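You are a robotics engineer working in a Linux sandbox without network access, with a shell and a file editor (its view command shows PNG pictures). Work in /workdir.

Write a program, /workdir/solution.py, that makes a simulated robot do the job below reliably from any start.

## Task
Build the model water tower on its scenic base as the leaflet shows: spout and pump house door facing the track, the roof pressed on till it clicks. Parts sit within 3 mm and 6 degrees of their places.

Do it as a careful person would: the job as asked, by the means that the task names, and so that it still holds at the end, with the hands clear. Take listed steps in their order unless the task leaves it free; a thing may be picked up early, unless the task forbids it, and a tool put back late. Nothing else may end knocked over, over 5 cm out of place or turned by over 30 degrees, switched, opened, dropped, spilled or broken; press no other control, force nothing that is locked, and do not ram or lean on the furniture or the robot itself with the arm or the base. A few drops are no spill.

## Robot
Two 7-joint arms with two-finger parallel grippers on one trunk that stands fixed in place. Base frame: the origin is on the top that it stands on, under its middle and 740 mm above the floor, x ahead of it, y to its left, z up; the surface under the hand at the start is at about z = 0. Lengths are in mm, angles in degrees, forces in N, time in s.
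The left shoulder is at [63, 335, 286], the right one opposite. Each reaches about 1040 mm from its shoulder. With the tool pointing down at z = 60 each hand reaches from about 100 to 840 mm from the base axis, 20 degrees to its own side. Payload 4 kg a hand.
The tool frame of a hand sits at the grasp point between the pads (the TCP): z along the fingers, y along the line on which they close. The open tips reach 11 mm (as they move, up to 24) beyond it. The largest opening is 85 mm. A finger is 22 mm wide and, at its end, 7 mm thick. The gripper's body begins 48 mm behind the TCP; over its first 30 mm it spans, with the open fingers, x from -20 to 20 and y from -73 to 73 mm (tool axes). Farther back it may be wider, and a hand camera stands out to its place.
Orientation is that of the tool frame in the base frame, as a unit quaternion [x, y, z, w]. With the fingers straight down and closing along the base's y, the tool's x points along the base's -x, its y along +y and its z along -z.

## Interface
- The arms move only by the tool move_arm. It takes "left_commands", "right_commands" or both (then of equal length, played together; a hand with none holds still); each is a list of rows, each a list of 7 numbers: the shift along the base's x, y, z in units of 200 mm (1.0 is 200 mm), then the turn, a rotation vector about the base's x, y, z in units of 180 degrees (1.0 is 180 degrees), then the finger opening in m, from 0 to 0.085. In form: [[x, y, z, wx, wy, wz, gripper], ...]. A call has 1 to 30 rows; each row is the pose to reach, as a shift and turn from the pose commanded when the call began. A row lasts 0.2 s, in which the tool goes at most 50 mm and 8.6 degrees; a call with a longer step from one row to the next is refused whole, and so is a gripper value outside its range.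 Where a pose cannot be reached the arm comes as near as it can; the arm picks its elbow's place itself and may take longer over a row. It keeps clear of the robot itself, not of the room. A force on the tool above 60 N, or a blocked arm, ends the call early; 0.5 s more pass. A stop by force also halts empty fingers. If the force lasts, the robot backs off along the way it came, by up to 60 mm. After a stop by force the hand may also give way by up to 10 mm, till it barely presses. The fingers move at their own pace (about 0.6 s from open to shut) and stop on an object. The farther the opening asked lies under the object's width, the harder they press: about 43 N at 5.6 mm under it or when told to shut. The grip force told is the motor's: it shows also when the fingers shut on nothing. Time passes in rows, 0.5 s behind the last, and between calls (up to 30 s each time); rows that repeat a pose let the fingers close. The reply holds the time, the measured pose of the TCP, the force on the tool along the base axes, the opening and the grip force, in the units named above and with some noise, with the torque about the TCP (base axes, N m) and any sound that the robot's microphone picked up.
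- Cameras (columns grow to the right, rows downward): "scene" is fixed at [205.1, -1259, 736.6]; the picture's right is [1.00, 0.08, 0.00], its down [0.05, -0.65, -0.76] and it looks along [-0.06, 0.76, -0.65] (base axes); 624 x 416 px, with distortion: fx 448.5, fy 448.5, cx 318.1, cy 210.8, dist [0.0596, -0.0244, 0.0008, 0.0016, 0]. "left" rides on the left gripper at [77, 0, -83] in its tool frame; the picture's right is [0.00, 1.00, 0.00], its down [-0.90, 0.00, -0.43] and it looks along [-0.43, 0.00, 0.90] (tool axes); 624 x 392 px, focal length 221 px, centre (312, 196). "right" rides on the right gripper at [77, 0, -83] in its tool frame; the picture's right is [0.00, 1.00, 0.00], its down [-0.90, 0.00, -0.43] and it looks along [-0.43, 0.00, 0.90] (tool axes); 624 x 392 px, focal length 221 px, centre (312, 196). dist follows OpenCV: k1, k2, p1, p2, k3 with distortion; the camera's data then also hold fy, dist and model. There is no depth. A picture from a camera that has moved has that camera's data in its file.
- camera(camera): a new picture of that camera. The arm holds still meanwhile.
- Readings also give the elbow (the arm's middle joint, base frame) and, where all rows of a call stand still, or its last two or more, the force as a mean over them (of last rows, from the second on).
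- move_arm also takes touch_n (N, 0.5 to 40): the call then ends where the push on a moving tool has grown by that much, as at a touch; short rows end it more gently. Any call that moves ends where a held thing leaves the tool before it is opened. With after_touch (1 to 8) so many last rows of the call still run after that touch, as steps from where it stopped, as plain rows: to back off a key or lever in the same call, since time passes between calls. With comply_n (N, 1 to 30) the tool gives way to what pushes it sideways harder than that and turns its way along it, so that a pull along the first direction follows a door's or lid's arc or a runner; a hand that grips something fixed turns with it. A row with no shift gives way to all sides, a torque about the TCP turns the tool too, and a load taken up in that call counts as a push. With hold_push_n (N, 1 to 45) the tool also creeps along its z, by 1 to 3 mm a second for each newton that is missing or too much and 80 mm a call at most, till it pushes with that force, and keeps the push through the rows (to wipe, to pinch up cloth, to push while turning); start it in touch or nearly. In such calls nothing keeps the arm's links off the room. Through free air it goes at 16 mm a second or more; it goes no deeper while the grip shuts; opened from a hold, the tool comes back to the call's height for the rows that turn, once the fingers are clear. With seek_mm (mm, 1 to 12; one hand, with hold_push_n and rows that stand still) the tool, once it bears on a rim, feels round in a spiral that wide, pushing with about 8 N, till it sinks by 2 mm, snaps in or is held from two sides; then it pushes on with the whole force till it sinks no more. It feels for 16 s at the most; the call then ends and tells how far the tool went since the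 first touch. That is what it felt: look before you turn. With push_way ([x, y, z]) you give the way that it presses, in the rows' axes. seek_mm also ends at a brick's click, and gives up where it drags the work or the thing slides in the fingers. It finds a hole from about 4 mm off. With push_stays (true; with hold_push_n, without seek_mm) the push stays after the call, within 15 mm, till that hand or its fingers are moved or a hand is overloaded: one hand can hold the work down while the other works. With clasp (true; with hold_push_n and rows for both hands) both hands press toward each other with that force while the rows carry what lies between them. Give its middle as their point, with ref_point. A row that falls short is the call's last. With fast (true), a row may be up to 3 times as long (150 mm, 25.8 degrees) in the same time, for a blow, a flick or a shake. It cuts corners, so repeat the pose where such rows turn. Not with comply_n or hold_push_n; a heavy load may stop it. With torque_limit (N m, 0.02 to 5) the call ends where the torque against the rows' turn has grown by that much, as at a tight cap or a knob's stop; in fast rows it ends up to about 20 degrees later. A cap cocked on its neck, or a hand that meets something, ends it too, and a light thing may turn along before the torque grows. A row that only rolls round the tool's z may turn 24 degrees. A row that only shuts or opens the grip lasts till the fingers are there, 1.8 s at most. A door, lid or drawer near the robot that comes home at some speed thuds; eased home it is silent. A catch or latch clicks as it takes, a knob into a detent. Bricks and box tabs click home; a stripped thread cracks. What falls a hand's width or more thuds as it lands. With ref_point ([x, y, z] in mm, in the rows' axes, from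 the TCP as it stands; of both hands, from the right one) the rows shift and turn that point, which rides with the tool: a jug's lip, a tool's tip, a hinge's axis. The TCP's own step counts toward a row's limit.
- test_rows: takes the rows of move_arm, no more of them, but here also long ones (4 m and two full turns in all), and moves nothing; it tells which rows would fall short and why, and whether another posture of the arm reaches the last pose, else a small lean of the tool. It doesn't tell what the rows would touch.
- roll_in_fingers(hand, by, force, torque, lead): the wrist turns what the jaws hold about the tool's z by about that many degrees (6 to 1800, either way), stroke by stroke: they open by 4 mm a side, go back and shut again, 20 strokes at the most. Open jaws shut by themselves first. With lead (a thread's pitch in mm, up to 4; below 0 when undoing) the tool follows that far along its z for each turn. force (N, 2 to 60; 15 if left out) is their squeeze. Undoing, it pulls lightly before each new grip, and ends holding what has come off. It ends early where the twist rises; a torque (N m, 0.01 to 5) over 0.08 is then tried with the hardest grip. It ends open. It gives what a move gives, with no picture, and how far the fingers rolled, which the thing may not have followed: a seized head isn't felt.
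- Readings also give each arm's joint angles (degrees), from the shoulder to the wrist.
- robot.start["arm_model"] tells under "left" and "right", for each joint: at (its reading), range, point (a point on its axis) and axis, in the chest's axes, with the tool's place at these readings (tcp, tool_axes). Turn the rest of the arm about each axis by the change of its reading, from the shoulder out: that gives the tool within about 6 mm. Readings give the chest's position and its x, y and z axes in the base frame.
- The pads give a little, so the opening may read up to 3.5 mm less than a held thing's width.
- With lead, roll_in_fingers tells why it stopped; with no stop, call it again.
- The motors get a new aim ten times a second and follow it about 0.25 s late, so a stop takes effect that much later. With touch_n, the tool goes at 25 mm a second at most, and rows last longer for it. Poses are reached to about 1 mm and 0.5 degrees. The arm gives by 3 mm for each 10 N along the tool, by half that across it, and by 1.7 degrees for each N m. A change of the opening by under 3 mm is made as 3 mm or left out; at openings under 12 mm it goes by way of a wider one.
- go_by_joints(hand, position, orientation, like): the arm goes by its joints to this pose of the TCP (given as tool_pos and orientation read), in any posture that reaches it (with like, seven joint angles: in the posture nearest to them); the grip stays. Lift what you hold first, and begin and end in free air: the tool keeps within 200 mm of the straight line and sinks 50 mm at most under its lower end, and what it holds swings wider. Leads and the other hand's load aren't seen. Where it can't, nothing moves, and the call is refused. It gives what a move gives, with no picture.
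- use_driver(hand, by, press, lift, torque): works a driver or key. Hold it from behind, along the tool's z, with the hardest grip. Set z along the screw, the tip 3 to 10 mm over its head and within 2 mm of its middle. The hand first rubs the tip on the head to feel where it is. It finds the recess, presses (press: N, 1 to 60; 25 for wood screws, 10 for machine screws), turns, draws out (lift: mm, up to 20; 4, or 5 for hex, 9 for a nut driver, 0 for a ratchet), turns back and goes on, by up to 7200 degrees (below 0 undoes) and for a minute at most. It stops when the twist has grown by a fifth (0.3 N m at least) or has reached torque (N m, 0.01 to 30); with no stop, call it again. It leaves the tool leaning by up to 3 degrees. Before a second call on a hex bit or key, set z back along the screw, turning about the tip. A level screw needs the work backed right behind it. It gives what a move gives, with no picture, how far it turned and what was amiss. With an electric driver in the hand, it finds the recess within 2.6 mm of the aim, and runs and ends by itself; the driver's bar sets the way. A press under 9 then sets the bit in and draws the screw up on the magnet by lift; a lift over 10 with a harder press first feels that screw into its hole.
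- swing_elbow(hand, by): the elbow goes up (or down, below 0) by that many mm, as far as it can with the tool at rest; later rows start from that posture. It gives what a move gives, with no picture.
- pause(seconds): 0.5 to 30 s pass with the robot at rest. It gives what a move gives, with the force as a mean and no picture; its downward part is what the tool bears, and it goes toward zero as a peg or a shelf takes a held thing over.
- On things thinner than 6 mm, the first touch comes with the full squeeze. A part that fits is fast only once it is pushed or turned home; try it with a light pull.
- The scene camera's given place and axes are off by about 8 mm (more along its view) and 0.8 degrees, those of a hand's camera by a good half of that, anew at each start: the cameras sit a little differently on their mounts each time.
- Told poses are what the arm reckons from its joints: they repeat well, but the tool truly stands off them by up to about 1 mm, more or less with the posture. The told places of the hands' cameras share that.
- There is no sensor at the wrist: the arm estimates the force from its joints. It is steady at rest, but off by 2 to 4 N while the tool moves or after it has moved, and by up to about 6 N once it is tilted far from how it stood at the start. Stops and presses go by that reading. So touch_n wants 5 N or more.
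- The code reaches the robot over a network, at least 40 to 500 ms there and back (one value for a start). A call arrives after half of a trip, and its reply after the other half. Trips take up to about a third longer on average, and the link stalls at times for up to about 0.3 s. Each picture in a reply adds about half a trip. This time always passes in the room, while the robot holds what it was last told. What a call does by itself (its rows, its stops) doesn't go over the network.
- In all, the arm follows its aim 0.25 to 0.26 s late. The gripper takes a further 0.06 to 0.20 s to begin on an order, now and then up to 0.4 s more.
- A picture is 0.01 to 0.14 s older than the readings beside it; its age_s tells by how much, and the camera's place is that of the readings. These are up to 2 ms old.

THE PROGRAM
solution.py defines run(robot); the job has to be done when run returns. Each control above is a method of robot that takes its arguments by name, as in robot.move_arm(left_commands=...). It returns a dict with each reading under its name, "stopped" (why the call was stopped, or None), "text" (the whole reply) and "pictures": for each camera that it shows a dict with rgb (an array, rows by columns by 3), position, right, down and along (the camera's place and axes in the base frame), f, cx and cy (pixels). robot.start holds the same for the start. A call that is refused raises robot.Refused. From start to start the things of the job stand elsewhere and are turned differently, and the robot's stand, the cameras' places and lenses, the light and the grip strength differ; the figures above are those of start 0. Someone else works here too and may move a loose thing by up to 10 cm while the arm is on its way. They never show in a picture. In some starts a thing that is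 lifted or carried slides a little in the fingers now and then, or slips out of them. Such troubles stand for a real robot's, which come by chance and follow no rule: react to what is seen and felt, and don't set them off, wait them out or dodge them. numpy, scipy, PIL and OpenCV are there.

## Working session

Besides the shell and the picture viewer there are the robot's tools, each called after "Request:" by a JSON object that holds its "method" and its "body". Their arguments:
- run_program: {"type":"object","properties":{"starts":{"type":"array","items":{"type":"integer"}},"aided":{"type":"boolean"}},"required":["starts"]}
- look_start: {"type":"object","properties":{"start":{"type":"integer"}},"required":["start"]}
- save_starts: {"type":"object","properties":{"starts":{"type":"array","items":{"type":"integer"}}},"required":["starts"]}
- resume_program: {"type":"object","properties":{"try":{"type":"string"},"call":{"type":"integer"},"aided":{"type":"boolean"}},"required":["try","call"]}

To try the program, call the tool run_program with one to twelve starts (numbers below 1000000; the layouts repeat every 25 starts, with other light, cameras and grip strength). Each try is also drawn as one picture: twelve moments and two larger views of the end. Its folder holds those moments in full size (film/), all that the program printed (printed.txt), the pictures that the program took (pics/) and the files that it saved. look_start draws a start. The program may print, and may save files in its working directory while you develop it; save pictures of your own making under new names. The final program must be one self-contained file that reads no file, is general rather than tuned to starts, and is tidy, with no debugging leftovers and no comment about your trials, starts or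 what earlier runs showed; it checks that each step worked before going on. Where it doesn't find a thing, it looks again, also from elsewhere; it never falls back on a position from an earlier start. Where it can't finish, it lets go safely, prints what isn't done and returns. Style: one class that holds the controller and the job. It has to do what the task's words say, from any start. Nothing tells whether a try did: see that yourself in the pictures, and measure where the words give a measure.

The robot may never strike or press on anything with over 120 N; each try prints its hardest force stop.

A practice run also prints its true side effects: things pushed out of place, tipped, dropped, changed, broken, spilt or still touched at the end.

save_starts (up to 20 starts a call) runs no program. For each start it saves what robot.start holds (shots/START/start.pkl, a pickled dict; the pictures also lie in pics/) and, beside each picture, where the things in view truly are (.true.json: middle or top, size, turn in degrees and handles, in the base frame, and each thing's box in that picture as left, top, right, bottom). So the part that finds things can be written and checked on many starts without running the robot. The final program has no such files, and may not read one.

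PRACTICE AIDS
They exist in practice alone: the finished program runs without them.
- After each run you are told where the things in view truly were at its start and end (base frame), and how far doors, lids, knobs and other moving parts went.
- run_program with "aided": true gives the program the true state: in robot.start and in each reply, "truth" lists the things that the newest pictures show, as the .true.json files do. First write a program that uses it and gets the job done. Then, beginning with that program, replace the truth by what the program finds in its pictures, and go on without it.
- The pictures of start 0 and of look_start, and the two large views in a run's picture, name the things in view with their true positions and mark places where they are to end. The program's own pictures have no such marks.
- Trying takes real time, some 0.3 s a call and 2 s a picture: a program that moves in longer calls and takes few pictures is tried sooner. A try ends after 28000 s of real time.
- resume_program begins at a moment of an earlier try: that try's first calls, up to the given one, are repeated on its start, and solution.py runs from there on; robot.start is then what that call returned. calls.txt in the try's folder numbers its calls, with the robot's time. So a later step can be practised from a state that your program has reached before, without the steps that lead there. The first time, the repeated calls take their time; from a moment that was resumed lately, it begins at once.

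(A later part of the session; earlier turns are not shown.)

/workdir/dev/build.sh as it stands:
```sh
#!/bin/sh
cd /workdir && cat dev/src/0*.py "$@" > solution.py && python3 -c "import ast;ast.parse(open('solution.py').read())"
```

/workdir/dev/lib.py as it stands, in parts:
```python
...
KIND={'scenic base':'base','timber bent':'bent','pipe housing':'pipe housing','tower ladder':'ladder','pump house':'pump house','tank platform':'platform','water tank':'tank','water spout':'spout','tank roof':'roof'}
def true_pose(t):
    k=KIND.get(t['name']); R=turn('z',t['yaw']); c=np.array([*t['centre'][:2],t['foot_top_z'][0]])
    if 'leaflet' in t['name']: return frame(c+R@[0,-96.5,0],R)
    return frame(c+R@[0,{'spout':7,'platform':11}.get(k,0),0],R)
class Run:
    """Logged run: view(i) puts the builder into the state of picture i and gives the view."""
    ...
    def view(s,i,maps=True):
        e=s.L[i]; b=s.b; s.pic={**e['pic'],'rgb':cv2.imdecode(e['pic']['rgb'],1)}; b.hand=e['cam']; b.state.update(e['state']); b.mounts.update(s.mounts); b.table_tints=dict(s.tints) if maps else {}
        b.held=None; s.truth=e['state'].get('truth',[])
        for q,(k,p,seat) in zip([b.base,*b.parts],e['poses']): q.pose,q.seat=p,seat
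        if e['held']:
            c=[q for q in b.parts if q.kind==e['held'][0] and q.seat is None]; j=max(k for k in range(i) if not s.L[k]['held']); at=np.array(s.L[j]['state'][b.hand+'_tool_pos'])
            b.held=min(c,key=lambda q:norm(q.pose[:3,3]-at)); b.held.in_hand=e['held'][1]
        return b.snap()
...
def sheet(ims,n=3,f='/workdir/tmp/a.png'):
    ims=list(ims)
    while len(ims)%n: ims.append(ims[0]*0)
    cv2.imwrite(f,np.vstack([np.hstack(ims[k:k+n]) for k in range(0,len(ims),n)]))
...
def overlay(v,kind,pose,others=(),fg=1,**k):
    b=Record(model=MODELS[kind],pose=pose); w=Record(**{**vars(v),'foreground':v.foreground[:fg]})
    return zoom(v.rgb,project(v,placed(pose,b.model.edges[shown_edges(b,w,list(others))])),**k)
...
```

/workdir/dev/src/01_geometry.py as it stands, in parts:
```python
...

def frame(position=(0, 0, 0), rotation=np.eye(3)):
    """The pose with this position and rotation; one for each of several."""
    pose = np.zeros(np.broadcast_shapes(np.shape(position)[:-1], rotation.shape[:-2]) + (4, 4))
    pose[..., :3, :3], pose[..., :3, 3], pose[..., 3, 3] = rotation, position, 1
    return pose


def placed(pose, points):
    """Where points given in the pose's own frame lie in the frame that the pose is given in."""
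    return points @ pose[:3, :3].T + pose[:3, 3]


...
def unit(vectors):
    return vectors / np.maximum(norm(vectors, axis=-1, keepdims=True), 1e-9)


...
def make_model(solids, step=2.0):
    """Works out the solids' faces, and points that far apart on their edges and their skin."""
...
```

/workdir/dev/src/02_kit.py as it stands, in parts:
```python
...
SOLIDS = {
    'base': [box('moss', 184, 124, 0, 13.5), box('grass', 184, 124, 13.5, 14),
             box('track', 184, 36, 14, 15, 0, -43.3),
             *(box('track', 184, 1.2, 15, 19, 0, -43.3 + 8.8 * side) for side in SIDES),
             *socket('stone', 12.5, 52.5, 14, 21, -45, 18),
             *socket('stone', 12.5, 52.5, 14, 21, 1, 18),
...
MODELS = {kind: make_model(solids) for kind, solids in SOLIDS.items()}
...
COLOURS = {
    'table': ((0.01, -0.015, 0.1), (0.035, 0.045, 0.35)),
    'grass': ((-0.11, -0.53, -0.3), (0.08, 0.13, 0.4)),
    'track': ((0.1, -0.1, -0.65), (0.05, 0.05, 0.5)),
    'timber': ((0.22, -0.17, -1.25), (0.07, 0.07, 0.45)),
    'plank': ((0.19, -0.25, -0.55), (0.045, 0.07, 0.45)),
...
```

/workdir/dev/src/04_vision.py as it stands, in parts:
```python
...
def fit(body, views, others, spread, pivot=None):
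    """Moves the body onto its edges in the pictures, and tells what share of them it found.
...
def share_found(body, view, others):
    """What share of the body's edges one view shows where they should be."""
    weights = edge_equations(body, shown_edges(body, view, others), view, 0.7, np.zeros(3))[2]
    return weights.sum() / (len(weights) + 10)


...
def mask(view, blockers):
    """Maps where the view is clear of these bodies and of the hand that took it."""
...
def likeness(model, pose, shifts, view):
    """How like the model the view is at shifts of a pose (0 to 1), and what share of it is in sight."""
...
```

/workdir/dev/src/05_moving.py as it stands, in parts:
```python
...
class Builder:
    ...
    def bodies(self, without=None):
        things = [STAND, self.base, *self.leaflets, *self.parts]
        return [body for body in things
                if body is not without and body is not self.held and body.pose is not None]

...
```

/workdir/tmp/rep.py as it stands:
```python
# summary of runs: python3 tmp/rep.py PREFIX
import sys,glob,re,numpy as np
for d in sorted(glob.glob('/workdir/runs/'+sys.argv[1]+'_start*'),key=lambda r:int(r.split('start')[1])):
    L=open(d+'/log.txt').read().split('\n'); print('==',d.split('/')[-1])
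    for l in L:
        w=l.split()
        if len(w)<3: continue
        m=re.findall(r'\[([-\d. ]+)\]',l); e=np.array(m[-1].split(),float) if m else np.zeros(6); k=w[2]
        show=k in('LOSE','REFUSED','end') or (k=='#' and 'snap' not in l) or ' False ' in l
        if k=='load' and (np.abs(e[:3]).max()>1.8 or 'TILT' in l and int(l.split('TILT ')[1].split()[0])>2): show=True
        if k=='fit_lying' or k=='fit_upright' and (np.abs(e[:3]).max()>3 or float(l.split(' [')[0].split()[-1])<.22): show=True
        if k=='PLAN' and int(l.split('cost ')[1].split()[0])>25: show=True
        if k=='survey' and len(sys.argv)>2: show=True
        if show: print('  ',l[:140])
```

```bash
cd /workdir && export OMP_NUM_THREADS=1 OPENBLAS_NUM_THREADS=1 && sh dev/build.sh dev/debug.py && (timeout 550 python3 tmp/p3.py "[0,1,2,3,4,30,6,7,8,9,10,11,12]" > tmp/o0.txt 2>&1 & timeout 550 python3 tmp/p3.py "range(13,25)" > tmp/o1.txt 2>&1; wait); cat tmp/o0.txt tmp/o1.txt | cut -c1-260
```

```text
0 be r1/10 50:58|be r7/30 50:95|ho r5/10 50:135|pl l34/10 50:50|pl r26/30 50:120|ta r0/0 50:129|ro r1/0 50:173|sp r7/0 70:175|la r2/0 50:59|ho r2/10 50:58 12
1 be l0/0 50:59|be l0/0 50:59|ho l3/0 50:95|pl l5/0 50:121|ta l4/20 50:129|ro l3/10 50:173|sp l9/20 50:175|la l4/10 50:95|ho l2/10 50:58 6
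2 be r3/10 50:59|be r5/20 50:59|ho r6/10 50:94|pl l19/30 HIGH:HIGH|ta r7/10 50:129|ro r1/0 50:173|sp r3/0 50:175|la r5/10 50:94|ho r4/10 50:58 8
3 be r4/20 50:59|be r3/10 50:59|ho r10/20 50:134|pl r10/10 50:121|ta r1/10 50:129|ro r2/0 50:173|sp r10/20 50:175|la r6/10 50:175|ho r9/0 50:58 8
4 be l0/0 50:59|be l1/10 50:59|ho l3/0 50:95|pl l8/0 50:121|ta l7/30 50:129|ro l7/20 50:173|sp l4/0 50:175|la l3/10 50:175|ho l20/30 50:49|ho r8/10 50:58 44
30 be l2/10 50:59|be l1/10 50:59|ho l5/10 70:95|pl l11/0 50:121|ta l2/10 50:129|ro l3/10 50:172|sp l8/10 50:175|la l6/10 50:94|ho l14/30 50:49|ho l2/10 50:58 23
6 be r0/0 50:59|be r0/0 50:135|ho r4/0 50:134|pl r4/0 50:121|ta r1/0 50:129|ro r10/10 50:173|sp r6/0 50:175|la r2/0 50:95|ho r9/0 50:58 11
7 be l0/0 50:59|be l1/0 50:59|ho l4/0 50:95|pl l4/0 50:121|ta l1/10 50:129|ro l9/30 50:173|sp l5/10 50:175|la l14/40 50:95|ho l19/10 50:49|ho l13/0 50:215 32
8 be r6/20 50:59|be r3/10 70:94|ho r10/20 70:95|pl r10/20 50:121|ta r4/20 50:129|ro r3/10 50:173|sp r7/10 50:175|la r9/20 50:175|ho r2/10 50:58 10
9 be r2/0 50:58|be r0/0 50:59|ho r3/0 50:95|pl r5/0 50:121|ta r6/20 50:129|ro r1/0 50:173|sp l23/20 HIGH:HIGH|la l9/0 50:175|ho l2/10 50:58 8
10 be l0/0 50:59|be l0/0 50:59|ho l3/0 50:135|pl l6/10 50:121|ta l4/20 50:129|ro l7/20 70:173|sp l5/10 70:175|la l12/30 50:175|ho l15/20 50:50|ho l6/0 50:58 28
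11 be r6/20 50:59|be r10/40 70:95|ho r19/40 50:135|pl r39/0 50:121|ta r1/10 50:129|ro r2/0 50:173|sp r4/0 50:175|la r2/0 50:175|ho r3/10 50:58 20
12 be r1/10 50:59|be r5/20 70:94|ho r21/40 70:94|pl r9/20 50:121|ta r1/0 50:129|ro r3/0 70:173|sp r5/0 50:175|la r2/0 50:175|ho r10/10 50:58 13
13 be l7/10 50:59|be l4/20 50:59|ho l11/20 50:94|pl l11/10 50:121|ta l2/10 50:129|ro l3/10 50:173|sp l8/10 50:175|la l8/20 50:215|ho l10/40 50:175 12
14 be r0/0 50:59|be r0/0 50:59|ho l26/30 50:135|pl l12/20 135:135|ta l0/0 50:129|ro r19/30 50:173|sp r7/20 50:175|la r4/10 50:175|ho l8/10 50:58 20
15 be l7/30 70:70|be l7/10 50:59|ho l19/40 50:134|pl l7/10 50:120|ta l5/20 50:129|ro l3/10 50:173|sp l3/0 50:175|la l24/30 50:95|ho l6/20 50:59 8
16 be r4/20 50:59|be r4/20 50:59|ho r3/0 50:95|pl r13/30 50:120|ta r1/10 50:129|ro r1/0 50:173|sp r16/30 50:175|la r2/0 50:175|ho r9/0 50:58 9
17 be r3/10 50:59|be r2/10 50:59|ho r6/10 50:135|pl l20/0 50:50|pl r15/20 50:121|ta r1/0 50:129|ro r1/0 50:173|sp r6/10 50:175|la r3/0 50:95|ho r4/10 50:58 10
18 be r1/0 95:95|be r6/0 50:135|ho r3/0 50:135|pl l17/0 50:50|pl r12/10 50:120|ta r0/0 50:129|ro r6/20 50:173|sp r9/0 50:175|la r2/0 50:175|ho r11/40 50:59 13
19 be l1/0 50:59|be l1/10 50:59|ho l5/0 50:135|pl l6/10 50:121|ro l1/10 50:173|sp l5/10 50:175|la l10/30 50:95|ho l35/20 70:95|ho l27/50 135:135 72
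20 be l1/10 50:59|be l2/0 50:59|ho l5/10 70:95|pl l14/10 50:121|ta l0/0 50:129|ro l3/10 50:173|sp l3/0 50:175|la l17/30 50:95|ho l8/30 50:59 7
21 be l2/10 50:59|be l3/10 50:59|ho l7/0 70:95|pl l6/0 50:121|ta l2/10 50:129|ro l1/0 50:173|sp l20/20 70:70|sp l5/10 50:175|la l5/10 50:215|ho l3/10 50:58 17
22 be l0/0 50:59|be l1/10 50:59|ho l6/10 50:135|pl l12/10 50:120|ta l3/10 50:129|ro l1/0 50:173|sp l3/0 50:175|la l2/0 50:215|ho l2/10 50:58 10
23 be l1/0 50:59|be l1/10 50:58|ho l5/0 50:95|pl l6/10 50:121|ta l4/20 50:129|ro l3/10 50:173|sp l11/20 50:174|la l5/10 50:175|ho r8/10 50:58 9
24 be r3/20 50:59|be r1/10 70:69|ho r6/10 50:135|pl l19/0 50:50|pl r13/10 50:121|ta r1/10 50:129|ro r2/0 50:173|sp r6/10 50:175|la r5/10 50:215|ho r7/30 50:59 12
```

Request:
{"method": "run_program", "body": {"starts": [19,17,36,21], "aided": true}}

```text
start 19: the program ran to its end; ended at 617 s after 368 calls; force stops 0; side effects: none; picture: runs/023_start19/film.png
truly, at the start (base frame, mm): scenic base middle [316.0, 333.0, 11.0], turned 124.0 degrees; timber bent middle [399.0, 503.0, 34.0], turned -149.0 degrees; timber bent middle [488.0, 407.0, 34.0], turned -106.0 degrees; pipe housing middle [478.0, 498.0, 31.0], turned -122.0 degrees; tower ladder middle [140.0, 256.0, 59.0], turned -110.0 degrees; pump house middle [227.0, 452.0, 26.0], turned 179.0 degrees; tank platform middle [225.0, 582.0, 8.0], turned -173.0 degrees; water spout middle [286.0, 519.0, 25.0], turned 122.0 degrees; tank roof middle [120.0, 112.0, 16.0], turned -166.0 degrees; water tower leaflet middle [517.0, 167.0, 133.0], turned -123.0 degrees; thumb nut middle [468.0, 624.0, 7.0], turned 45.0 degrees; white spacer middle [501.0, 660.0, 19.0], turned -135.0 degrees; track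 curve middle [611.0, 537.0, 20.0], turned -135.0 degrees; white spacer middle [535.0, 694.0, 19.0], turned -135.0 degrees; track curve middle [656.0, 582.0, 20.0], turned -135.0 degrees; white spacer middle [569.0, 728.0, 19.0], turned -135.0 degrees
truly, at the end (base frame, mm): scenic base middle [316.0, 333.0, 11.0], turned 124.0 degrees; timber bent middle [300.0, 324.0, 48.0], turned 124.0 degrees; timber bent middle [326.0, 286.0, 48.0], turned -56.0 degrees; pipe housing middle [314.0, 305.0, 45.0], turned 124.0 degrees; tower ladder middle [341.0, 264.0, 73.0], turned -56.0 degrees; pump house middle [265.0, 369.0, 40.0], turned -55.0 degrees; tank platform middle [323.0, 311.0, 83.0], turned 125.0 degrees; water tank middle [313.0, 304.0, 109.0], turned -157.0 degrees; water spout middle [352.0, 332.0, 109.0], turned 125.0 degrees; tank roof middle [313.0, 304.0, 144.0], turned -148.0 degrees
The water tower is built.

start 17: the program ran to its end; ended at 781 s after 401 calls; force stops 0; side effects: none; picture: runs/023_start17/film.png
truly, at the start (base frame, mm): scenic base middle [182.0, -552.0, 11.0], turned 11.0 degrees; timber bent middle [325.0, -363.0, 34.0], turned -97.0 degrees; timber bent middle [301.0, -434.0, 34.0], turned -71.0 degrees; pipe housing middle [325.0, -526.0, 31.0], turned -63.0 degrees; tower ladder middle [284.0, -656.0, 59.0], turned -106.0 degrees; pump house middle [119.0, -746.0, 26.0], turned 128.0 degrees; tank platform middle [212.0, -325.0, 8.0], turned -122.0 degrees; water tank middle [340.0, -635.0, 25.0], turned 94.0 degrees; water spout middle [401.0, -520.0, 25.0], turned -125.0 degrees; tank roof middle [349.0, -773.0, 16.0], turned -83.0 degrees; helix leaflet middle [619.0, 165.0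, 133.0], turned -90.0 degrees; track curve middle [352.0, -61.0, 20.0], turned -90.0 degrees; track curve middle [352.0, -125.0, 20.0], turned -90.0 degrees; track curve middle [352.0, -189.0, 20.0], turned -90.0 degrees; white spacer middle [187.0, -83.0, 19.0], turned -90.0 degrees
truly, at the end (base frame, mm): scenic base middle [182.0, -552.0, 11.0], turned 11.0 degrees; timber bent middle [180.0, -534.0, 48.0], turned -169.0 degrees; timber bent middle [134.0, -543.0, 48.0], turned 11.0 degrees; pipe housing middle [157.0, -538.0, 45.0], turned -79.0 degrees; pump house middle [234.0, -519.0, 40.0], turned 11.0 degrees; tank platform middle [159.0, -549.0, 83.0], turned 11.0 degrees; water tank middle [158.0, -539.0, 109.0], turned -55.0 degrees; water spout middle [166.0, -585.0, 109.0], turned 11.0 degrees; tank roof middle [158.0, -539.0, 144.0], turned -65.0 degrees
The water tower is built.

start 36: the program ran to its end; ended at 747 s after 385 calls; force stops 0; side effects: none; picture: runs/023_start36/film.png
truly, at the start (base frame, mm): scenic base middle [242.0, -500.0, 11.0], turned -90.0 degrees; timber bent middle [262.0, -355.0, 34.0], turned -87.0 degrees; timber bent middle [176.0, -369.0, 34.0], turned -84.0 degrees; pipe housing middle [124.0, -441.0, 31.0], turned -5.0 degrees; tower ladder middle [307.0, -624.0, 59.0], turned -92.0 degrees; pump house middle [75.0, -537.0, 26.0], turned -94.0 degrees; tank platform middle [352.0, -483.0, 8.0], turned 4.0 degrees; water tank middle [111.0, -626.0, 25.0], turned 28.0 degrees; water spout middle [272.0, -719.0, 25.0], turned -129.0 degrees; tank roof middle [375.0, -607.0, 16.0], turned 71.0 degrees; track curve middle [352.0, -61.0, 20.0], turned -90.0 degrees; track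 curve middle [352.0, -125.0, 20.0], turned -90.0 degrees; track curve middle [352.0, -189.0, 20.0], turned -90.0 degrees; white spacer middle [187.0, -35.0, 19.0], turned -90.0 degrees; white spacer middle [187.0, -83.0, 19.0], turned -90.0 degrees; white spacer middle [187.0, -131.0, 19.0], turned -90.0 degrees
truly, at the end (base frame, mm): scenic base middle [242.0, -500.0, 11.0], turned -90.0 degrees; timber bent middle [260.0, -455.0, 48.0], turned -90.0 degrees; timber bent middle [261.0, -501.0, 48.0], turned -90.0 degrees; tower ladder middle [260.0, -428.0, 73.0], turned -90.0 degrees; pump house middle [264.0, -558.0, 40.0], turned 90.0 degrees; tank platform middle [250.0, -478.0, 83.0], turned -90.0 degrees; water tank middle [260.0, -478.0, 109.0], turned 54.0 degrees; water spout middle [214.0, -478.0, 109.0], turned -90.0 degrees; tank roof middle [260.0, -478.0, 144.0], turned -142.0 degrees
Setback: the platform is no longer where it was.
The water tower is built.

start 21: the program ran to its end; ended at 710 s after 212 calls; force stops 0; side effects: none; picture: runs/023_start21/film.png
truly, at the start (base frame, mm): scenic base middle [247.0, 431.0, 11.0], turned -60.0 degrees; timber bent middle [477.0, 429.0, 34.0], turned -154.0 degrees; timber bent middle [533.0, 439.0, 34.0], turned -107.0 degrees; pipe housing middle [288.0, 654.0, 31.0], turned 95.0 degrees; tower ladder middle [216.0, 282.0, 59.0], turned -162.0 degrees; pump house middle [317.0, 238.0, 26.0], turned -85.0 degrees; tank platform middle [395.0, 524.0, 8.0], turned -166.0 degrees; water tank middle [237.0, 179.0, 25.0], turned -43.0 degrees; water spout middle [195.0, 243.0, 25.0], turned 30.0 degrees; tank roof middle [422.0, 373.0, 16.0], turned 75.0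 degrees; white spacer middle [501.0, 660.0, 19.0], turned -135.0 degrees; thumb nut middle [468.0, 624.0, 7.0], turned 45.0 degrees; white spacer middle [535.0, 694.0, 19.0], turned -135.0 degrees; water tower leaflet middle [528.0, 151.0, 133.0], turned -139.0 degrees; white spacer middle [569.0, 728.0, 19.0], turned -135.0 degrees; track curve middle [611.0, 537.0, 20.0], turned -135.0 degrees
truly, at the end (base frame, mm): scenic base middle [247.0, 431.0, 11.0], turned -60.0 degrees; timber bent middle [477.0, 429.0, 34.0], turned -154.0 degrees; timber bent middle [533.0, 439.0, 34.0], turned -107.0 degrees; pipe housing middle [288.0, 654.0, 31.0], turned 95.0 degrees; tower ladder middle [216.0, 282.0, 59.0], turned -162.0 degrees; pump house middle [317.0, 238.0, 26.0], turned -85.0 degrees; tank platform middle [395.0, 524.0, 8.0], turned -166.0 degrees; water tank middle [237.0, 179.0, 25.0], turned -43.0 degrees; water spout middle [195.0, 243.0, 25.0], turned 30.0 degrees; tank roof middle [422.0, 373.0, 16.0], turned 75.0 degrees
Stopped, as the spout is nowhere to be seen. Not in place: bent, bent, pipe housing, platform, tank, roof, spout, ladder, pump house.
```

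```bash
cd /workdir && python3 tmp/rep.py 023 | cut -c1-170; grep -h "pump house" runs/023_start19/log.txt runs/023_start36/log.txt runs/023_start17/log.txt | cut -c1-170
```

```text
== 023_start17
   401 p110 end cpu 89 t 780.7 real 523
== 023_start19
   74 p24 fit_upright ladder 0.02 [643. 289.9 59.] up [-0. -0. 1.] [503. 33.9 -0. -0. 0. -28.9]
   187 p54 load platform 0.58 [-0.2 -0. 1.9 -1. 1.7 0.5] TILT 3 grip 58.0 18.5
   324 p90 PLAN pump house left 36 cost 27 [5.8 -0. 54.5] slants [50, 50] to [264.2 368.6 13.9]
   368 p102 end cpu 88 t 617.1 real 459
== 023_start21
   68 p22 fit_upright spout 0.15 [195.8 244.2 25.] up [0. -0. 1.] [0.4 1. -0. -0. -0. 3.7]
   72 p24 fit_upright spout 0.09 [519.8 437.9 25.] up [-0. -0. 1.] [331.7 195. 0. -0. 0. -59.5]
   76 p26 fit_upright spout 0.04 [475.9 434.4 25.] up [0. -0. 1.] [284.2 178.3 0. 0. -0. 147.8]
   95 p35 fit_lying spout 0.02 [414.6 367.4 10.6] up [0.7 0.7 0.1] [223.4 92.3 11.8 -26.4 -111.9 -133.3]
   104 p39 fit_lying spout 0.12 [229.4 375.8 33.3] up [0. -1. -0.3] [50.5 104. 34.3 -94. -53.5 -1.]
   113 p43 fit_lying spout 0.12 [241.7 364.7 24.9] up [0.1 -1. -0.] [38.1 137.8 18.7 64.7 -108.6 122.]
   132 p51 fit_lying spout 0.03 [213.8 763.5 17.8] up [-0.9 0.1 -0.4] [42.6 527.6 27.4 109.6 83.6 -92.6]
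   141 p55 fit_lying spout 0.04 [166. 713.1 15.1] up [-1. 0.1 -0.2] [-4.2 477.4 21.6 105.3 78.1 -101.]
   149 p59 fit_lying spout 0.04 [174.2 701.9 17.5] up [0.9 -0.2 -0.2] [-6.2 475.8 22.3 57.6 -88.2 21.6]
   187 p71 fit_lying spout 0.02 [384.1 1025.6 11.1] up [0.9 0.4 0.1] [180.6 753.5 11.9 71.1 93.2 128.5]
   197 p75 fit_lying spout 0.01 [375.3 954.9 18.5] up [-0.9 0.1 -0.4] [193.9 684.5 29.3 -123.4 27. 67.7]
   208 p79 fit_lying spout 0.02 [313.8 964.6 13.7] up [0.9 0.3 -0.2] [112.8 692.6 21.5 -90.8 -105.3 -109.6]
   212 p79 end cpu 379 t 710.4 real 713
== 023_start36
   150 p48 PLAN platform right 20 cost 39 [0. 0. 33.7] slants [0, 0] to [260.6 -478.2 75.9]
   156 p50 LOSE platform is no longer where it was [-59.8 -45.2 0. -0. -0. -5.]
   172 p57 fit_lying platform 0.44 [412.8 -438.1 7.5] up [0. 0. 1.] [-0.2 -0.1 0. 0. -0. -0.1]
   343 p105 # move_arm touch  F [-1.8 0.7 3.]
   385 p117 end cpu 194 t 746.7 real 613
44 p12 fit_upright pump house 0.27 [226.2 451.7 26.] up [-0. 0. 1.] [-0.8 -0.3 0. 0. -0. 179.9]
324 p90 PLAN pump house left 36 cost 27 [5.8 -0. 54.5] slants [50, 50] to [264.2 368.6 13.9]
330 p91 refit pump house 0.63 [-0.6 0.2 0. 0. -0. 179.8]
332 p92 refit pump house 0.55 [-0.5 -0. -0. 0. -0. 179.7]
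334 p93 refit pump house 0.57 [-0.4 -0. -0. 0. -0. 179.6]
341 p94 load pump house 0.54 [-0.4 0.3 0.1 0.4 -0.1 179.6] grip 36.0 18.0
343 p95 load pump house 0.56 [-0.3 0.2 0.6 0.3 -0. 179.] grip 36.0 17.9
345 p96 load pump house 0.58 [-0.2 0.1 0.7 0.2 -0. 179.2] grip 36.0 17.5
349 p96 home pump house True [0.2 0.1 0.4 0. 0.1 -0.1] F [-2.5 -2.3 3.4]
355 p98 seated pump house True 0.49 [0.6 0.3 0.2 0.8 -0.5 0.5] true [-1.1 -0.6 -0.2 0.2 0.1 179.1]
363 p102 seated pump house True 0.52 [0.8 0.4 0.6 0.5 -0.9 0.2] true [-1.1 -0.5 -0.1 0.1 0.1 179.3]
41 p12 fit_upright pump house 0.28 [75.4 -537. 26.] up [0. 0. 1.] [0.4 0. 0. -0. 0. -179.3]
326 p101 PLAN pump house right 36 cost 9 [-2.4 0. 47.4] slants [10, 10] to [276. -676. 0.]
332 p102 refit pump house 0.63 [0.5 -0. 0. -0. 0. -179.8]
334 p103 refit pump house 0.57 [0.3 -0.1 0. -0. 0. -179.5]
336 p104 refit pump house 0.62 [0.4 -0. 0. -0. 0. -179.4]
341 p105 load pump house 0.57 [0.3 0.3 0.1 -0.1 0. -180.] grip 35.5 16.8
346 p105 PLAN pump house right 36 cost 2 [2.4 -0. 47.4] slants [10, 10] to [264.6 -558. 13.9]
351 p106 refit pump house 0.62 [0.3 0.3 0. -0. -0. -180.]
353 p107 refit pump house 0.62 [0.4 0.1 0. 0. 0. 179.9]
355 p108 refit pump house 0.62 [0.3 0.1 0. 0. 0. 180.]
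361 p109 load pump house 0.55 [0.1 -0.3 -0.1 -0.4 0.1 179.3] grip 36.0 17.1
363 p110 load pump house 0.56 [0.4 0.5 0.4 -0.3 0.2 179.4] grip 36.0 17.3
365 p111 load pump house 0.55 [0.5 -0.5 0.2 -0.3 0.2 179.9] grip 36.0 16.8
366 p111 home pump house True [0.6 0.1 1.1 -0.1 -0. -0.2] F [-0.6 1.3 3.2]
372 p113 seated pump house True 0.59 [0.5 -0.2 0.4 -0.4 0.1 -0.4] true [0.4 0.1 -0.2 0.3 0. -179.9]
380 p117 seated pump house True 0.61 [0.4 0.3 0. 0.1 -0.5 -0.2] true [0.4 0. -0.1 0.3 0. -179.9]
41 p12 fit_upright pump house 0.39 [118.6 -746.7 26.] up [0. 0. 1.] [-0.4 -0.7 -0. -0. 0. -0.7]
353 p98 PLAN pump house right 36 cost 4 [2.4 -0. 47.4] slants [10, 10] to [235. -519.7 13.6]
358 p99 refit pump house 0.64 [0.2 0.1 -0. -0. 0. -0.5]
360 p100 refit pump house 0.69 [0. -0.3 -0. -0. -0. -0.6]
362 p101 refit pump house 0.67 [-0.1 -0.3 -0. -0. -0. -0.6]
369 p102 load pump house 0.62 [0.1 -0.3 0. -0.3 -0.1 0.6] grip 35.9 17.3
371 p103 load pump house 0.65 [0.7 0.1 -0. -0.2 -0.1 0.8] grip 35.9 16.8
373 p104 load pump house 0.65 [0.9 0.1 -0.2 -0.3 -0.1 0.4] grip 35.9 17.4
377 p104 home pump house True [-0.2 0.3 0.4 -0.3 -0. 0.5] F [2.2 -1.9 1.6]
385 p106 seated pump house True 0.68 [-0.2 0.1 0.1 0.6 0.1 0.4] true [0.6 0.1 -0.3 -0.1 -0.1 0.]
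396 p110 seated pump house True 0.71 [-0.2 0.2 0. -0.4 -0.1 0.3] true [0.6 -0. -0.3 -0.1 -0. 0.1]
```

View /workdir/runs/023_start19/film.png

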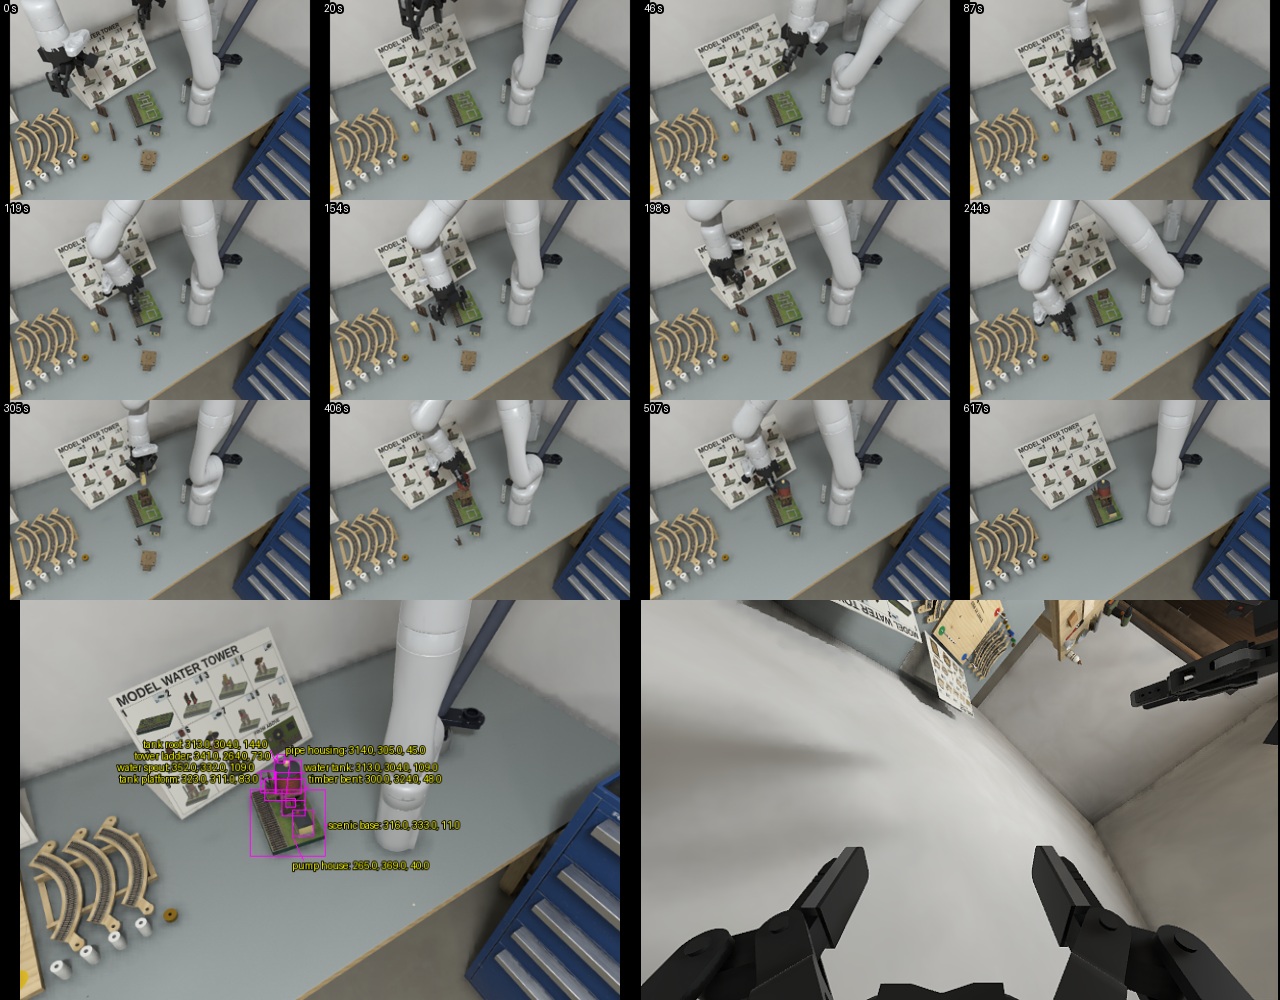

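```bash
cd /workdir && cat dev/lib.py tmp/v.py; grep -h "fit_upright pump" runs/*/log.txt | cut -c1-130
```

```text
import glob, pickle, time, sys
exec(''.join(open(f).read() for f in sorted(glob.glob('/workdir/dev/src/0*.py'))))
np.set_printoptions(precision=1,suppress=True,linewidth=170)
KIND={'scenic base':'base','timber bent':'bent','pipe housing':'pipe housing','tower ladder':'ladder','pump house':'pump house','tank platform':'platform','water tank':'tank','water spout':'spout','tank roof':'roof'}
def true_pose(t):
    k=KIND.get(t['name']); R=turn('z',t['yaw']); c=np.array([*t['centre'][:2],t['foot_top_z'][0]])
    if 'leaflet' in t['name']: return frame(c+R@[0,-96.5,0],R)
    return frame(c+R@[0,{'spout':7,'platform':11}.get(k,0),0],R)
class Run:
    """Logged run: view(i) puts the builder into the state of picture i and gives the view."""
    Refused=RuntimeError
    def __init__(s,run):
        s.D=pickle.load(open(f'/workdir/runs/{run}/log.pkl','rb')); s.start=s.D['start']; s.L=s.D['log']; s.b=Builder(s)
        s.b.leaflets=[Record(model=LEAFLET,pose=p) for p in s.D['leaflets']]; s.b.bare=s.D['bare']
        s.mounts={e['cam']:e['mount'] for e in s.L}; s.tints={e['cam']:e['tint'] for e in s.L if e['tint'] is not None}
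    def camera(s,camera): return {'pictures':{camera:s.pic}}
    def view(s,i,maps=True):
        e=s.L[i]; b=s.b; s.pic={**e['pic'],'rgb':cv2.imdecode(e['pic']['rgb'],1)}; b.hand=e['cam']; b.state.update(e['state']); b.mounts.update(s.mounts); b.table_tints=dict(s.tints) if maps else {}
        b.held=None; s.truth=e['state'].get('truth',[])
        for q,(k,p,seat) in zip([b.base,*b.parts],e['poses']): q.pose,q.seat=p,seat
        if e['held']:
            c=[q for q in b.parts if q.kind==e['held'][0] and q.seat is None]; j=max(k for k in range(i) if not s.L[k]['held']); at=np.array(s.L[j]['state'][b.hand+'_tool_pos'])
            b.held=min(c,key=lambda q:norm(q.pose[:3,3]-at)); b.held.in_hand=e['held'][1]
        return b.snap()
    def err(s,kind,pose):
        T=[t for t in s.truth if KIND.get(t['name'])==kind]
        if not T: return np.full(6,np.nan),0
        t=min(T,key=lambda t:norm(true_pose(t)[:3,3]-pose[:3,3])); e=twist_between(true_pose(t),pose); per=360/SYMMETRY[kind]; e[5]=(e[5]+per/2)%per-per/2
        m=MODELS[kind]; c=placed(pose,m.middle); e[:2]=c[:2]-t['centre'][:2]; e[2]=c[2]-t['centre'][2]
        return e,t['tilt']
def sheet(ims,n=3,f='/workdir/tmp/a.png'):
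    ims=list(ims)
    while len(ims)%n: ims.append(ims[0]*0)
    cv2.imwrite(f,np.vstack([np.hstack(ims[k:k+n]) for k in range(0,len(ims),n)]))
def zoom(rgb,uv,size=460,gamma=.7,pad=12,show=True):
    c=(uv.min(0)+uv.max(0))/2; sc=size/((uv.max(0)-uv.min(0)).max()+pad)
    A=np.array([[sc,0,size/2-c[0]*sc],[0,sc,size/2-c[1]*sc]])
    im=cv2.warpAffine(np.ascontiguousarray(rgb[:,:,::-1]),A,(size,size),flags=cv2.INTER_CUBIC); im=(255*(im/255.)**gamma).astype('u1')
    if show:
        for p in uv@A[:,:2].T+A[:,2]: cv2.circle(im,(int(p[0]*16),int(p[1]*16)),16,(255,0,255),-1,cv2.LINE_AA,4)
    return im
def overlay(v,kind,pose,others=(),fg=1,**k):
    b=Record(model=MODELS[kind],pose=pose); w=Record(**{**vars(v),'foreground':v.foreground[:fg]})
    return zoom(v.rgb,project(v,placed(pose,b.model.edges[shown_edges(b,w,list(others))])),**k)
def use(name): exec(open(f'/workdir/tmp/{name}.py').read().split("\nif __name__")[0],globals())
# crops of logged pictures: run, list, x0,y0,x1,y1, scale, cols
import pickle,sys,cv2,numpy as np
D=pickle.load(open(f'runs/{sys.argv[1]}/log.pkl','rb')); L=D['log']
x0,y0,x1,y1,sc,n=eval(sys.argv[3]) if len(sys.argv)>3 else (0,0,624,392,.8,3); ims=[]
for i in eval(sys.argv[2]):
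    im=cv2.resize(cv2.imdecode(L[i]['pic']['rgb'],1)[y0:y1,x0:x1,::-1],None,fx=sc,fy=sc,interpolation=cv2.INTER_CUBIC); im=(255*(im/255.)**.7).astype('u1'); cv2.putText(im,str(i),(4,20),0,.7,(0,255,255),2); ims.append(im)
while len(ims)%n: ims.append(ims[0]*0)
cv2.imwrite('tmp/a.png',np.vstack([np.hstack(ims[k:k+n]) for k in range(0,len(ims),n)]))
40 p12 fit_upright pump house 0.36 [461.1 -754.1 26.] up [-0. -0. 1.] [0.1 -0.1 -0. 0. -0. -0.3]
42 p12 fit_upright pump house 0.33 [91.7 434.2 26.] up [-0. -0. 1.] [-0.3 0.2 -0. -0. -0. 0.7]
42 p12 fit_upright pump house 0.35 [399.7 -84.6 26.] up [-0. 0. 1.] [-0.3 0.4 0. -0. 0. 0.2]
47 p12 fit_upright pump house 0.33 [93.9 504.2 26.] up [0. -0. 1.] [-1.1 0.2 0. 0. -0. 0.1]
41 p12 fit_upright pump house 0.39 [118.6 -746.7 26.] up [0. 0. 1.] [-0.4 -0.7 -0. -0. 0. -0.7]
44 p12 fit_upright pump house 0.27 [226.2 451.7 26.] up [-0. 0. 1.] [-0.8 -0.3 0. 0. -0. 179.9]
47 p12 fit_upright pump house 0.34 [318.6 238. 26.] up [0. -0. 1.] [1.6 -0. 0. -0. 0. -0.9]
41 p12 fit_upright pump house 0.28 [75.4 -537. 26.] up [0. 0. 1.] [0.4 0. 0. -0. 0. -179.3]
```

```bash
cd /workdir && export OMP_NUM_THREADS=1 OPENBLAS_NUM_THREADS=1 && cat > tmp/h1.py <<'E'
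exec(open('dev/lib.py').read())
ims=[]
for run,idx in (('023_start19',[11,12,91,93,98]),('023_start36',[11,12,102,104,113]),('023_start17',[11,12,99,101,106]),('021_start0',[11,12,11,11,11])):
    R=Run(run)
    for i in idx:
        v=R.view(i); t=[t for t in R.truth if t['name']=='pump house'][0]
        ims.append(overlay(v,'pump house',true_pose(t),size=300,show=False))
sheet(ims,5)
E
python3 tmp/h1.py
```

```text
(no output)
```

View /workdir/tmp/a.png

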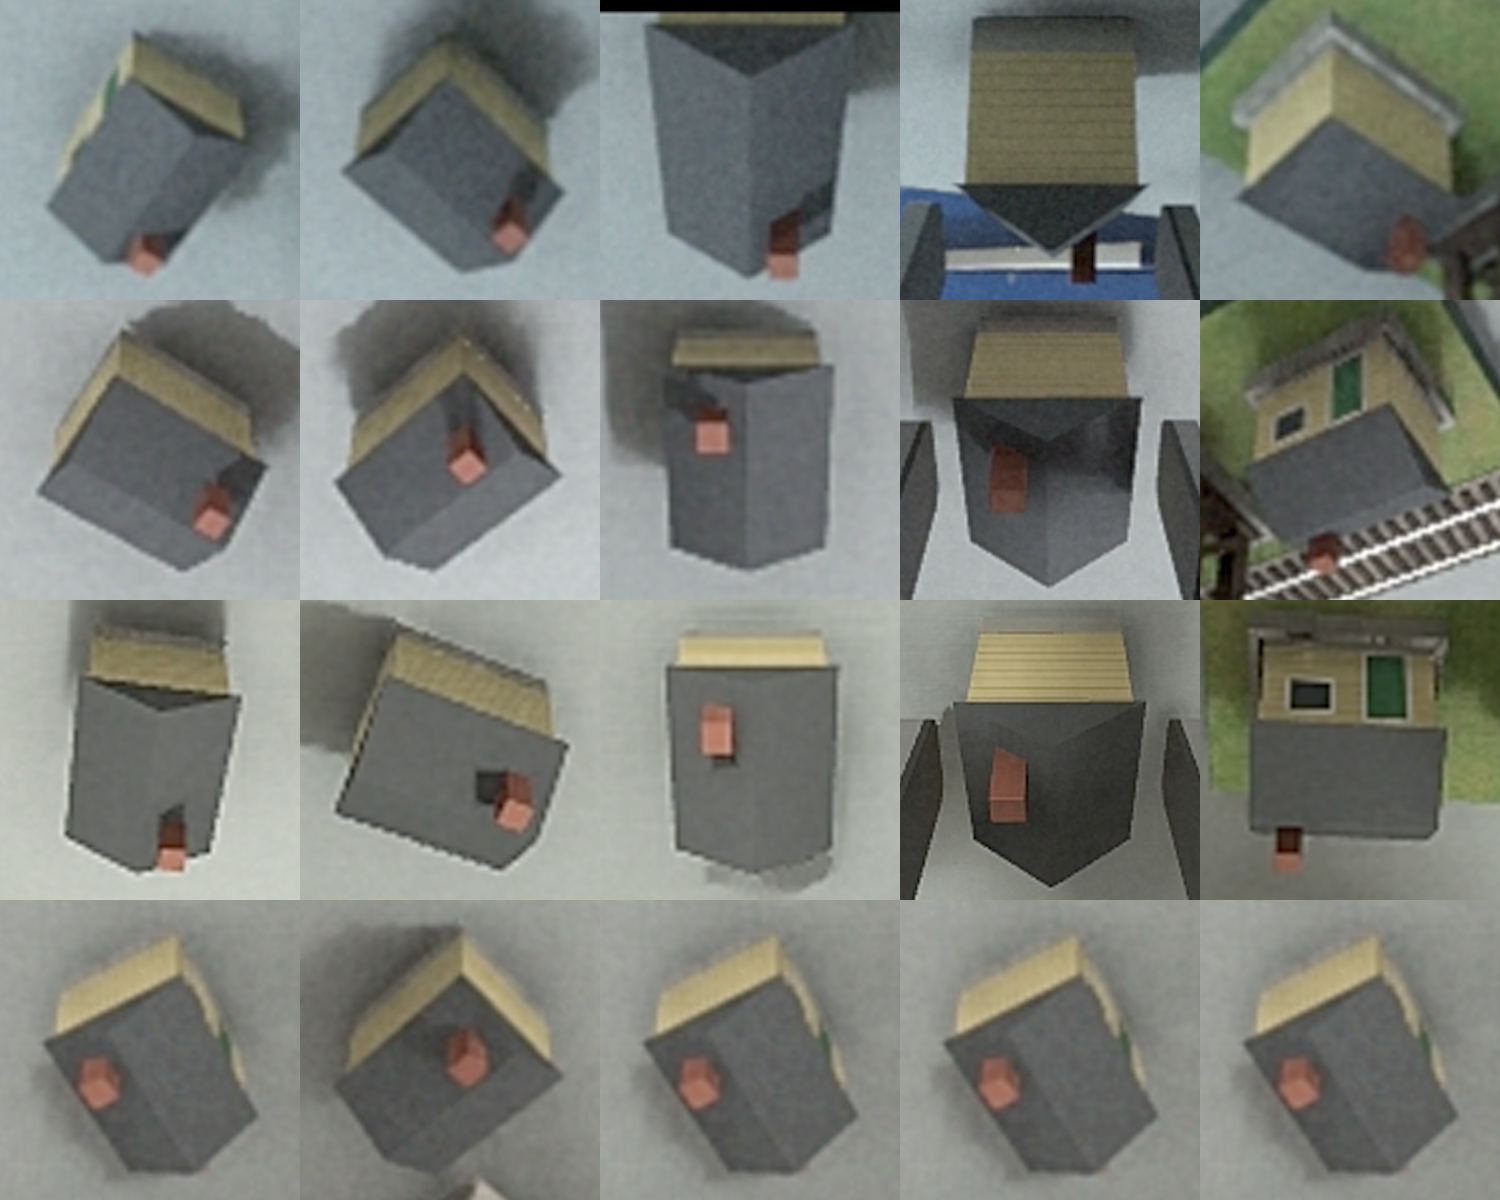

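```bash
cd /workdir && export OMP_NUM_THREADS=1 OPENBLAS_NUM_THREADS=1 && cat > tmp/h2.py <<'E'
exec(open('dev/lib.py').read())
ims=[]
R=Run('023_start21')
for i in (21,22):
    v=R.view(i); t=[t for t in R.truth if t['name']=='water spout'][0]; P=true_pose(t)
    mask(v,R.b.bodies(R.b.base))
    print(i,likeness(MODELS['spout'],P,np.zeros((1,3)),v),share_found(Record(model=MODELS['spout'],pose=P),v,R.b.bodies()), [(q.kind) for q in R.b.bodies()[2:] if hasattr(q,'kind')])
    ims.append(overlay(v,'spout',P,size=400,show=False,pad=60)); ims.append(overlay(v,'spout',P,size=400,show=True))
    w=Record(**{**vars(v),'rgb':np.dstack([v.maps[8+list(COLOURS).index('timber')],v.clear*100,v.maps[:8].max(0)])}); ims.append(overlay(w,'spout',P,size=400,show=False))
sheet(ims,3)
E
python3 tmp/h2.py; grep -h "fit_upright" runs/023*/log.txt runs/021*/log.txt | awk '{k=$4; m=($5+0>0)?$5:$6; print k,m}' | sort | awk '{a[$1]=a[$1]" "$2} END{for(k in a)print k,a[k]}'
```

```text
21 (array([0.4]), array([1.])) 0.46637984126040954 ['bent', 'bent', 'pipe housing', 'platform', 'tank', 'roof', 'pump house']
22 (array([0.2]), array([1.])) 0.34954703781521357 ['bent', 'bent', 'pipe housing', 'platform', 'tank', 'roof', 'pump house']
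pipe  0.34 0.39 0.41 0.41 0.42 0.44 0.47
tank  0.43 0.48 0.51 0.51 0.52 0.52 0.54
pump  0.27 0.28 0.33 0.34 0.35 0.36 0.39
platform  0.38 0.4 0.41 0.41 0.42 0.43 0.45
spout  0.04 0.09 0.15 0.24 0.29 0.3 0.33 0.33 0.36
roof  0.36 0.4 0.42 0.45 0.47 0.47 0.48
ladder  0.02 0.3 0.33 0.34 0.35 0.37 0.37 0.41
bent  0.25 0.25 0.26 0.27 0.27 0.27 0.28 0.28 0.3 0.3 0.3 0.32 0.32 0.33
```

View /workdir/tmp/a.png

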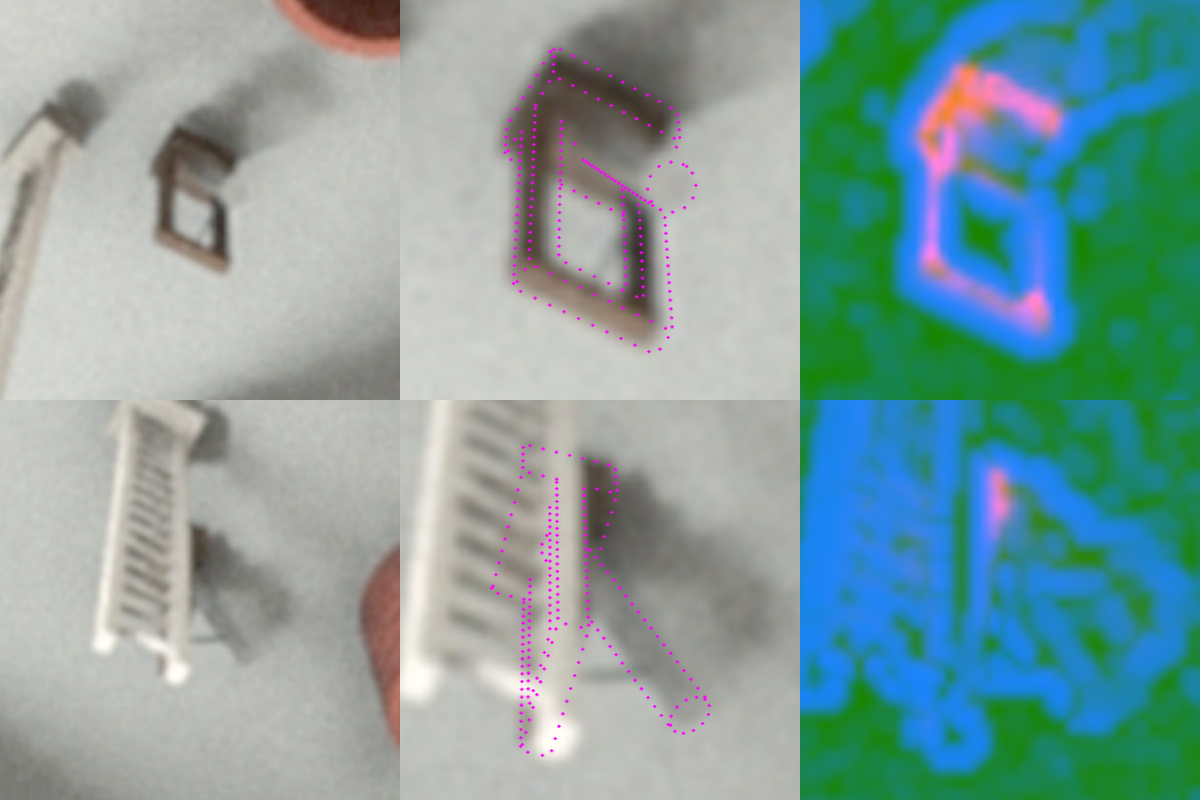

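```bash
cd /workdir && export OMP_NUM_THREADS=1 OPENBLAS_NUM_THREADS=1 && ls -d runs/*/log.pkl | tr '\n' ' ' && cat > tmp/h3.py <<'E'
exec(open('dev/lib.py').read())
import os
NAME={v:k for k,v in KIND.items()}
TT={'spout':make_model(SOLIDS['spout'][-1:],1),'pump house':make_model(SOLIDS['pump house'][3:],1)}
REST={'spout':make_model(SOLIDS['spout'][:-1]),'pump house':make_model(SOLIDS['pump house'][:3])}
out=[]
for d in sorted(glob.glob('runs/0[12]*/log.pkl')):
    run=d.split('/')[1]
    try: R=Run(run); R.view(len(R.L)-1)
    except Exception as e: print(run,'skip',repr(e)[:60]); continue
    for i,e in enumerate(R.L):
        if e['cam']=='scene' or e['tint'] is None: continue
        T=e['state'].get('truth',[]); v=None
        for kind in TT:
            t=[t for t in T if t['name']==NAME[kind] and t['tilt']<3]
            if not t or (e['held'] and e['held'][0]==kind): continue
            P=true_pose(t[0]); eye=np.array(e['pic']['position']); mid=placed(P,MODELS[kind].middle); dist=norm(eye-mid)
            if dist>290 or unit(mid-eye)@e['pic']['along']<0.8: continue
            if v is None: v=R.view(i)
            others=[Record(model=MODELS[KIND[q['name']]],pose=true_pose(q)) for q in T if q['name'] in KIND and q['name']!=NAME[kind] and q['tilt']<3]
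            b=Record(model=MODELS[kind],pose=P); fit(b,[v],others,[1,1,.1,.05,.05,1])
            out.append(dict(run=run,i=i,kind=kind,P=b.pose,dist=dist,others=[(q.model is MODELS['base'] and 'base' or [k for k in MODELS if MODELS[k] is q.model][0],q.pose) for q in others]))
pickle.dump(out,open('tmp/tt.pkl','wb')); print(Counter(o['kind'] for o in out))
E
time python3 tmp/h3.py
```

```text
runs/004_start9/log.pkl runs/005_start0/log.pkl runs/006_start0/log.pkl runs/007_start12/log.pkl runs/007_start13/log.pkl runs/008_start0/log.pkl runs/010_start1/log.pkl runs/010_start9/log.pkl runs/011_start0/log.pkl runs/011_start10/log.pkl runs/011_start11/log.pkl runs/011_start12/log.pkl runs/011_start13/log.pkl runs/011_start14/log.pkl runs/011_start2/log.pkl runs/011_start3/log.pkl runs/011_start4/log.pkl runs/011_start6/log.pkl runs/011_start7/log.pkl runs/011_start8/log.pkl runs/012_start1/log.pkl runs/013_start1/log.pkl runs/013_start18/log.pkl runs/013_start20/log.pkl runs/013_start3/log.pkl runs/014_start1/log.pkl runs/017_start0/log.pkl runs/017_start18/log.pkl runs/017_start2/log.pkl runs/017_start20/log.pkl runs/017_start3/log.pkl runs/017_start4/log.pkl runs/017_start6/log.pkl runs/017_start7/log.pkl runs/019_start13/log.pkl runs/019_start22/log.pkl runs/019_start8/log.pkl runs/021_start0/log.pkl runs/021_start20/log.pkl runs/021_start9/log.pkl runs/022_start13/log.pkl runs/023_start17/log.pkl runs/023_start19/log.pkl runs/023_start21/log.pkl runs/023_start36/log.pkl 010_start1 skip KeyError('leaflets')
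010_start9 skip KeyError('leaflets')
011_start0 skip KeyError('leaflets')
011_start10 skip KeyError('leaflets')
011_start11 skip KeyError('leaflets')
011_start12 skip KeyError('leaflets')
011_start13 skip KeyError('leaflets')
011_start14 skip KeyError('leaflets')
011_start2 skip KeyError('leaflets')
011_start3 skip KeyError('leaflets')
011_start4 skip KeyError('leaflets')
011_start6 skip KeyError('leaflets')
011_start7 skip KeyError('leaflets')
011_start8 skip KeyError('leaflets')
012_start1 skip KeyError('leaflets')
013_start1 skip KeyError('leaflets')
013_start18 skip KeyError('leaflets')
013_start20 skip KeyError('leaflets')
013_start3 skip KeyError('leaflets')
Counter({'spout': 413, 'pump house': 301})
real	2m14.793s
user	2m6.547s
sys	0m7.067s
```

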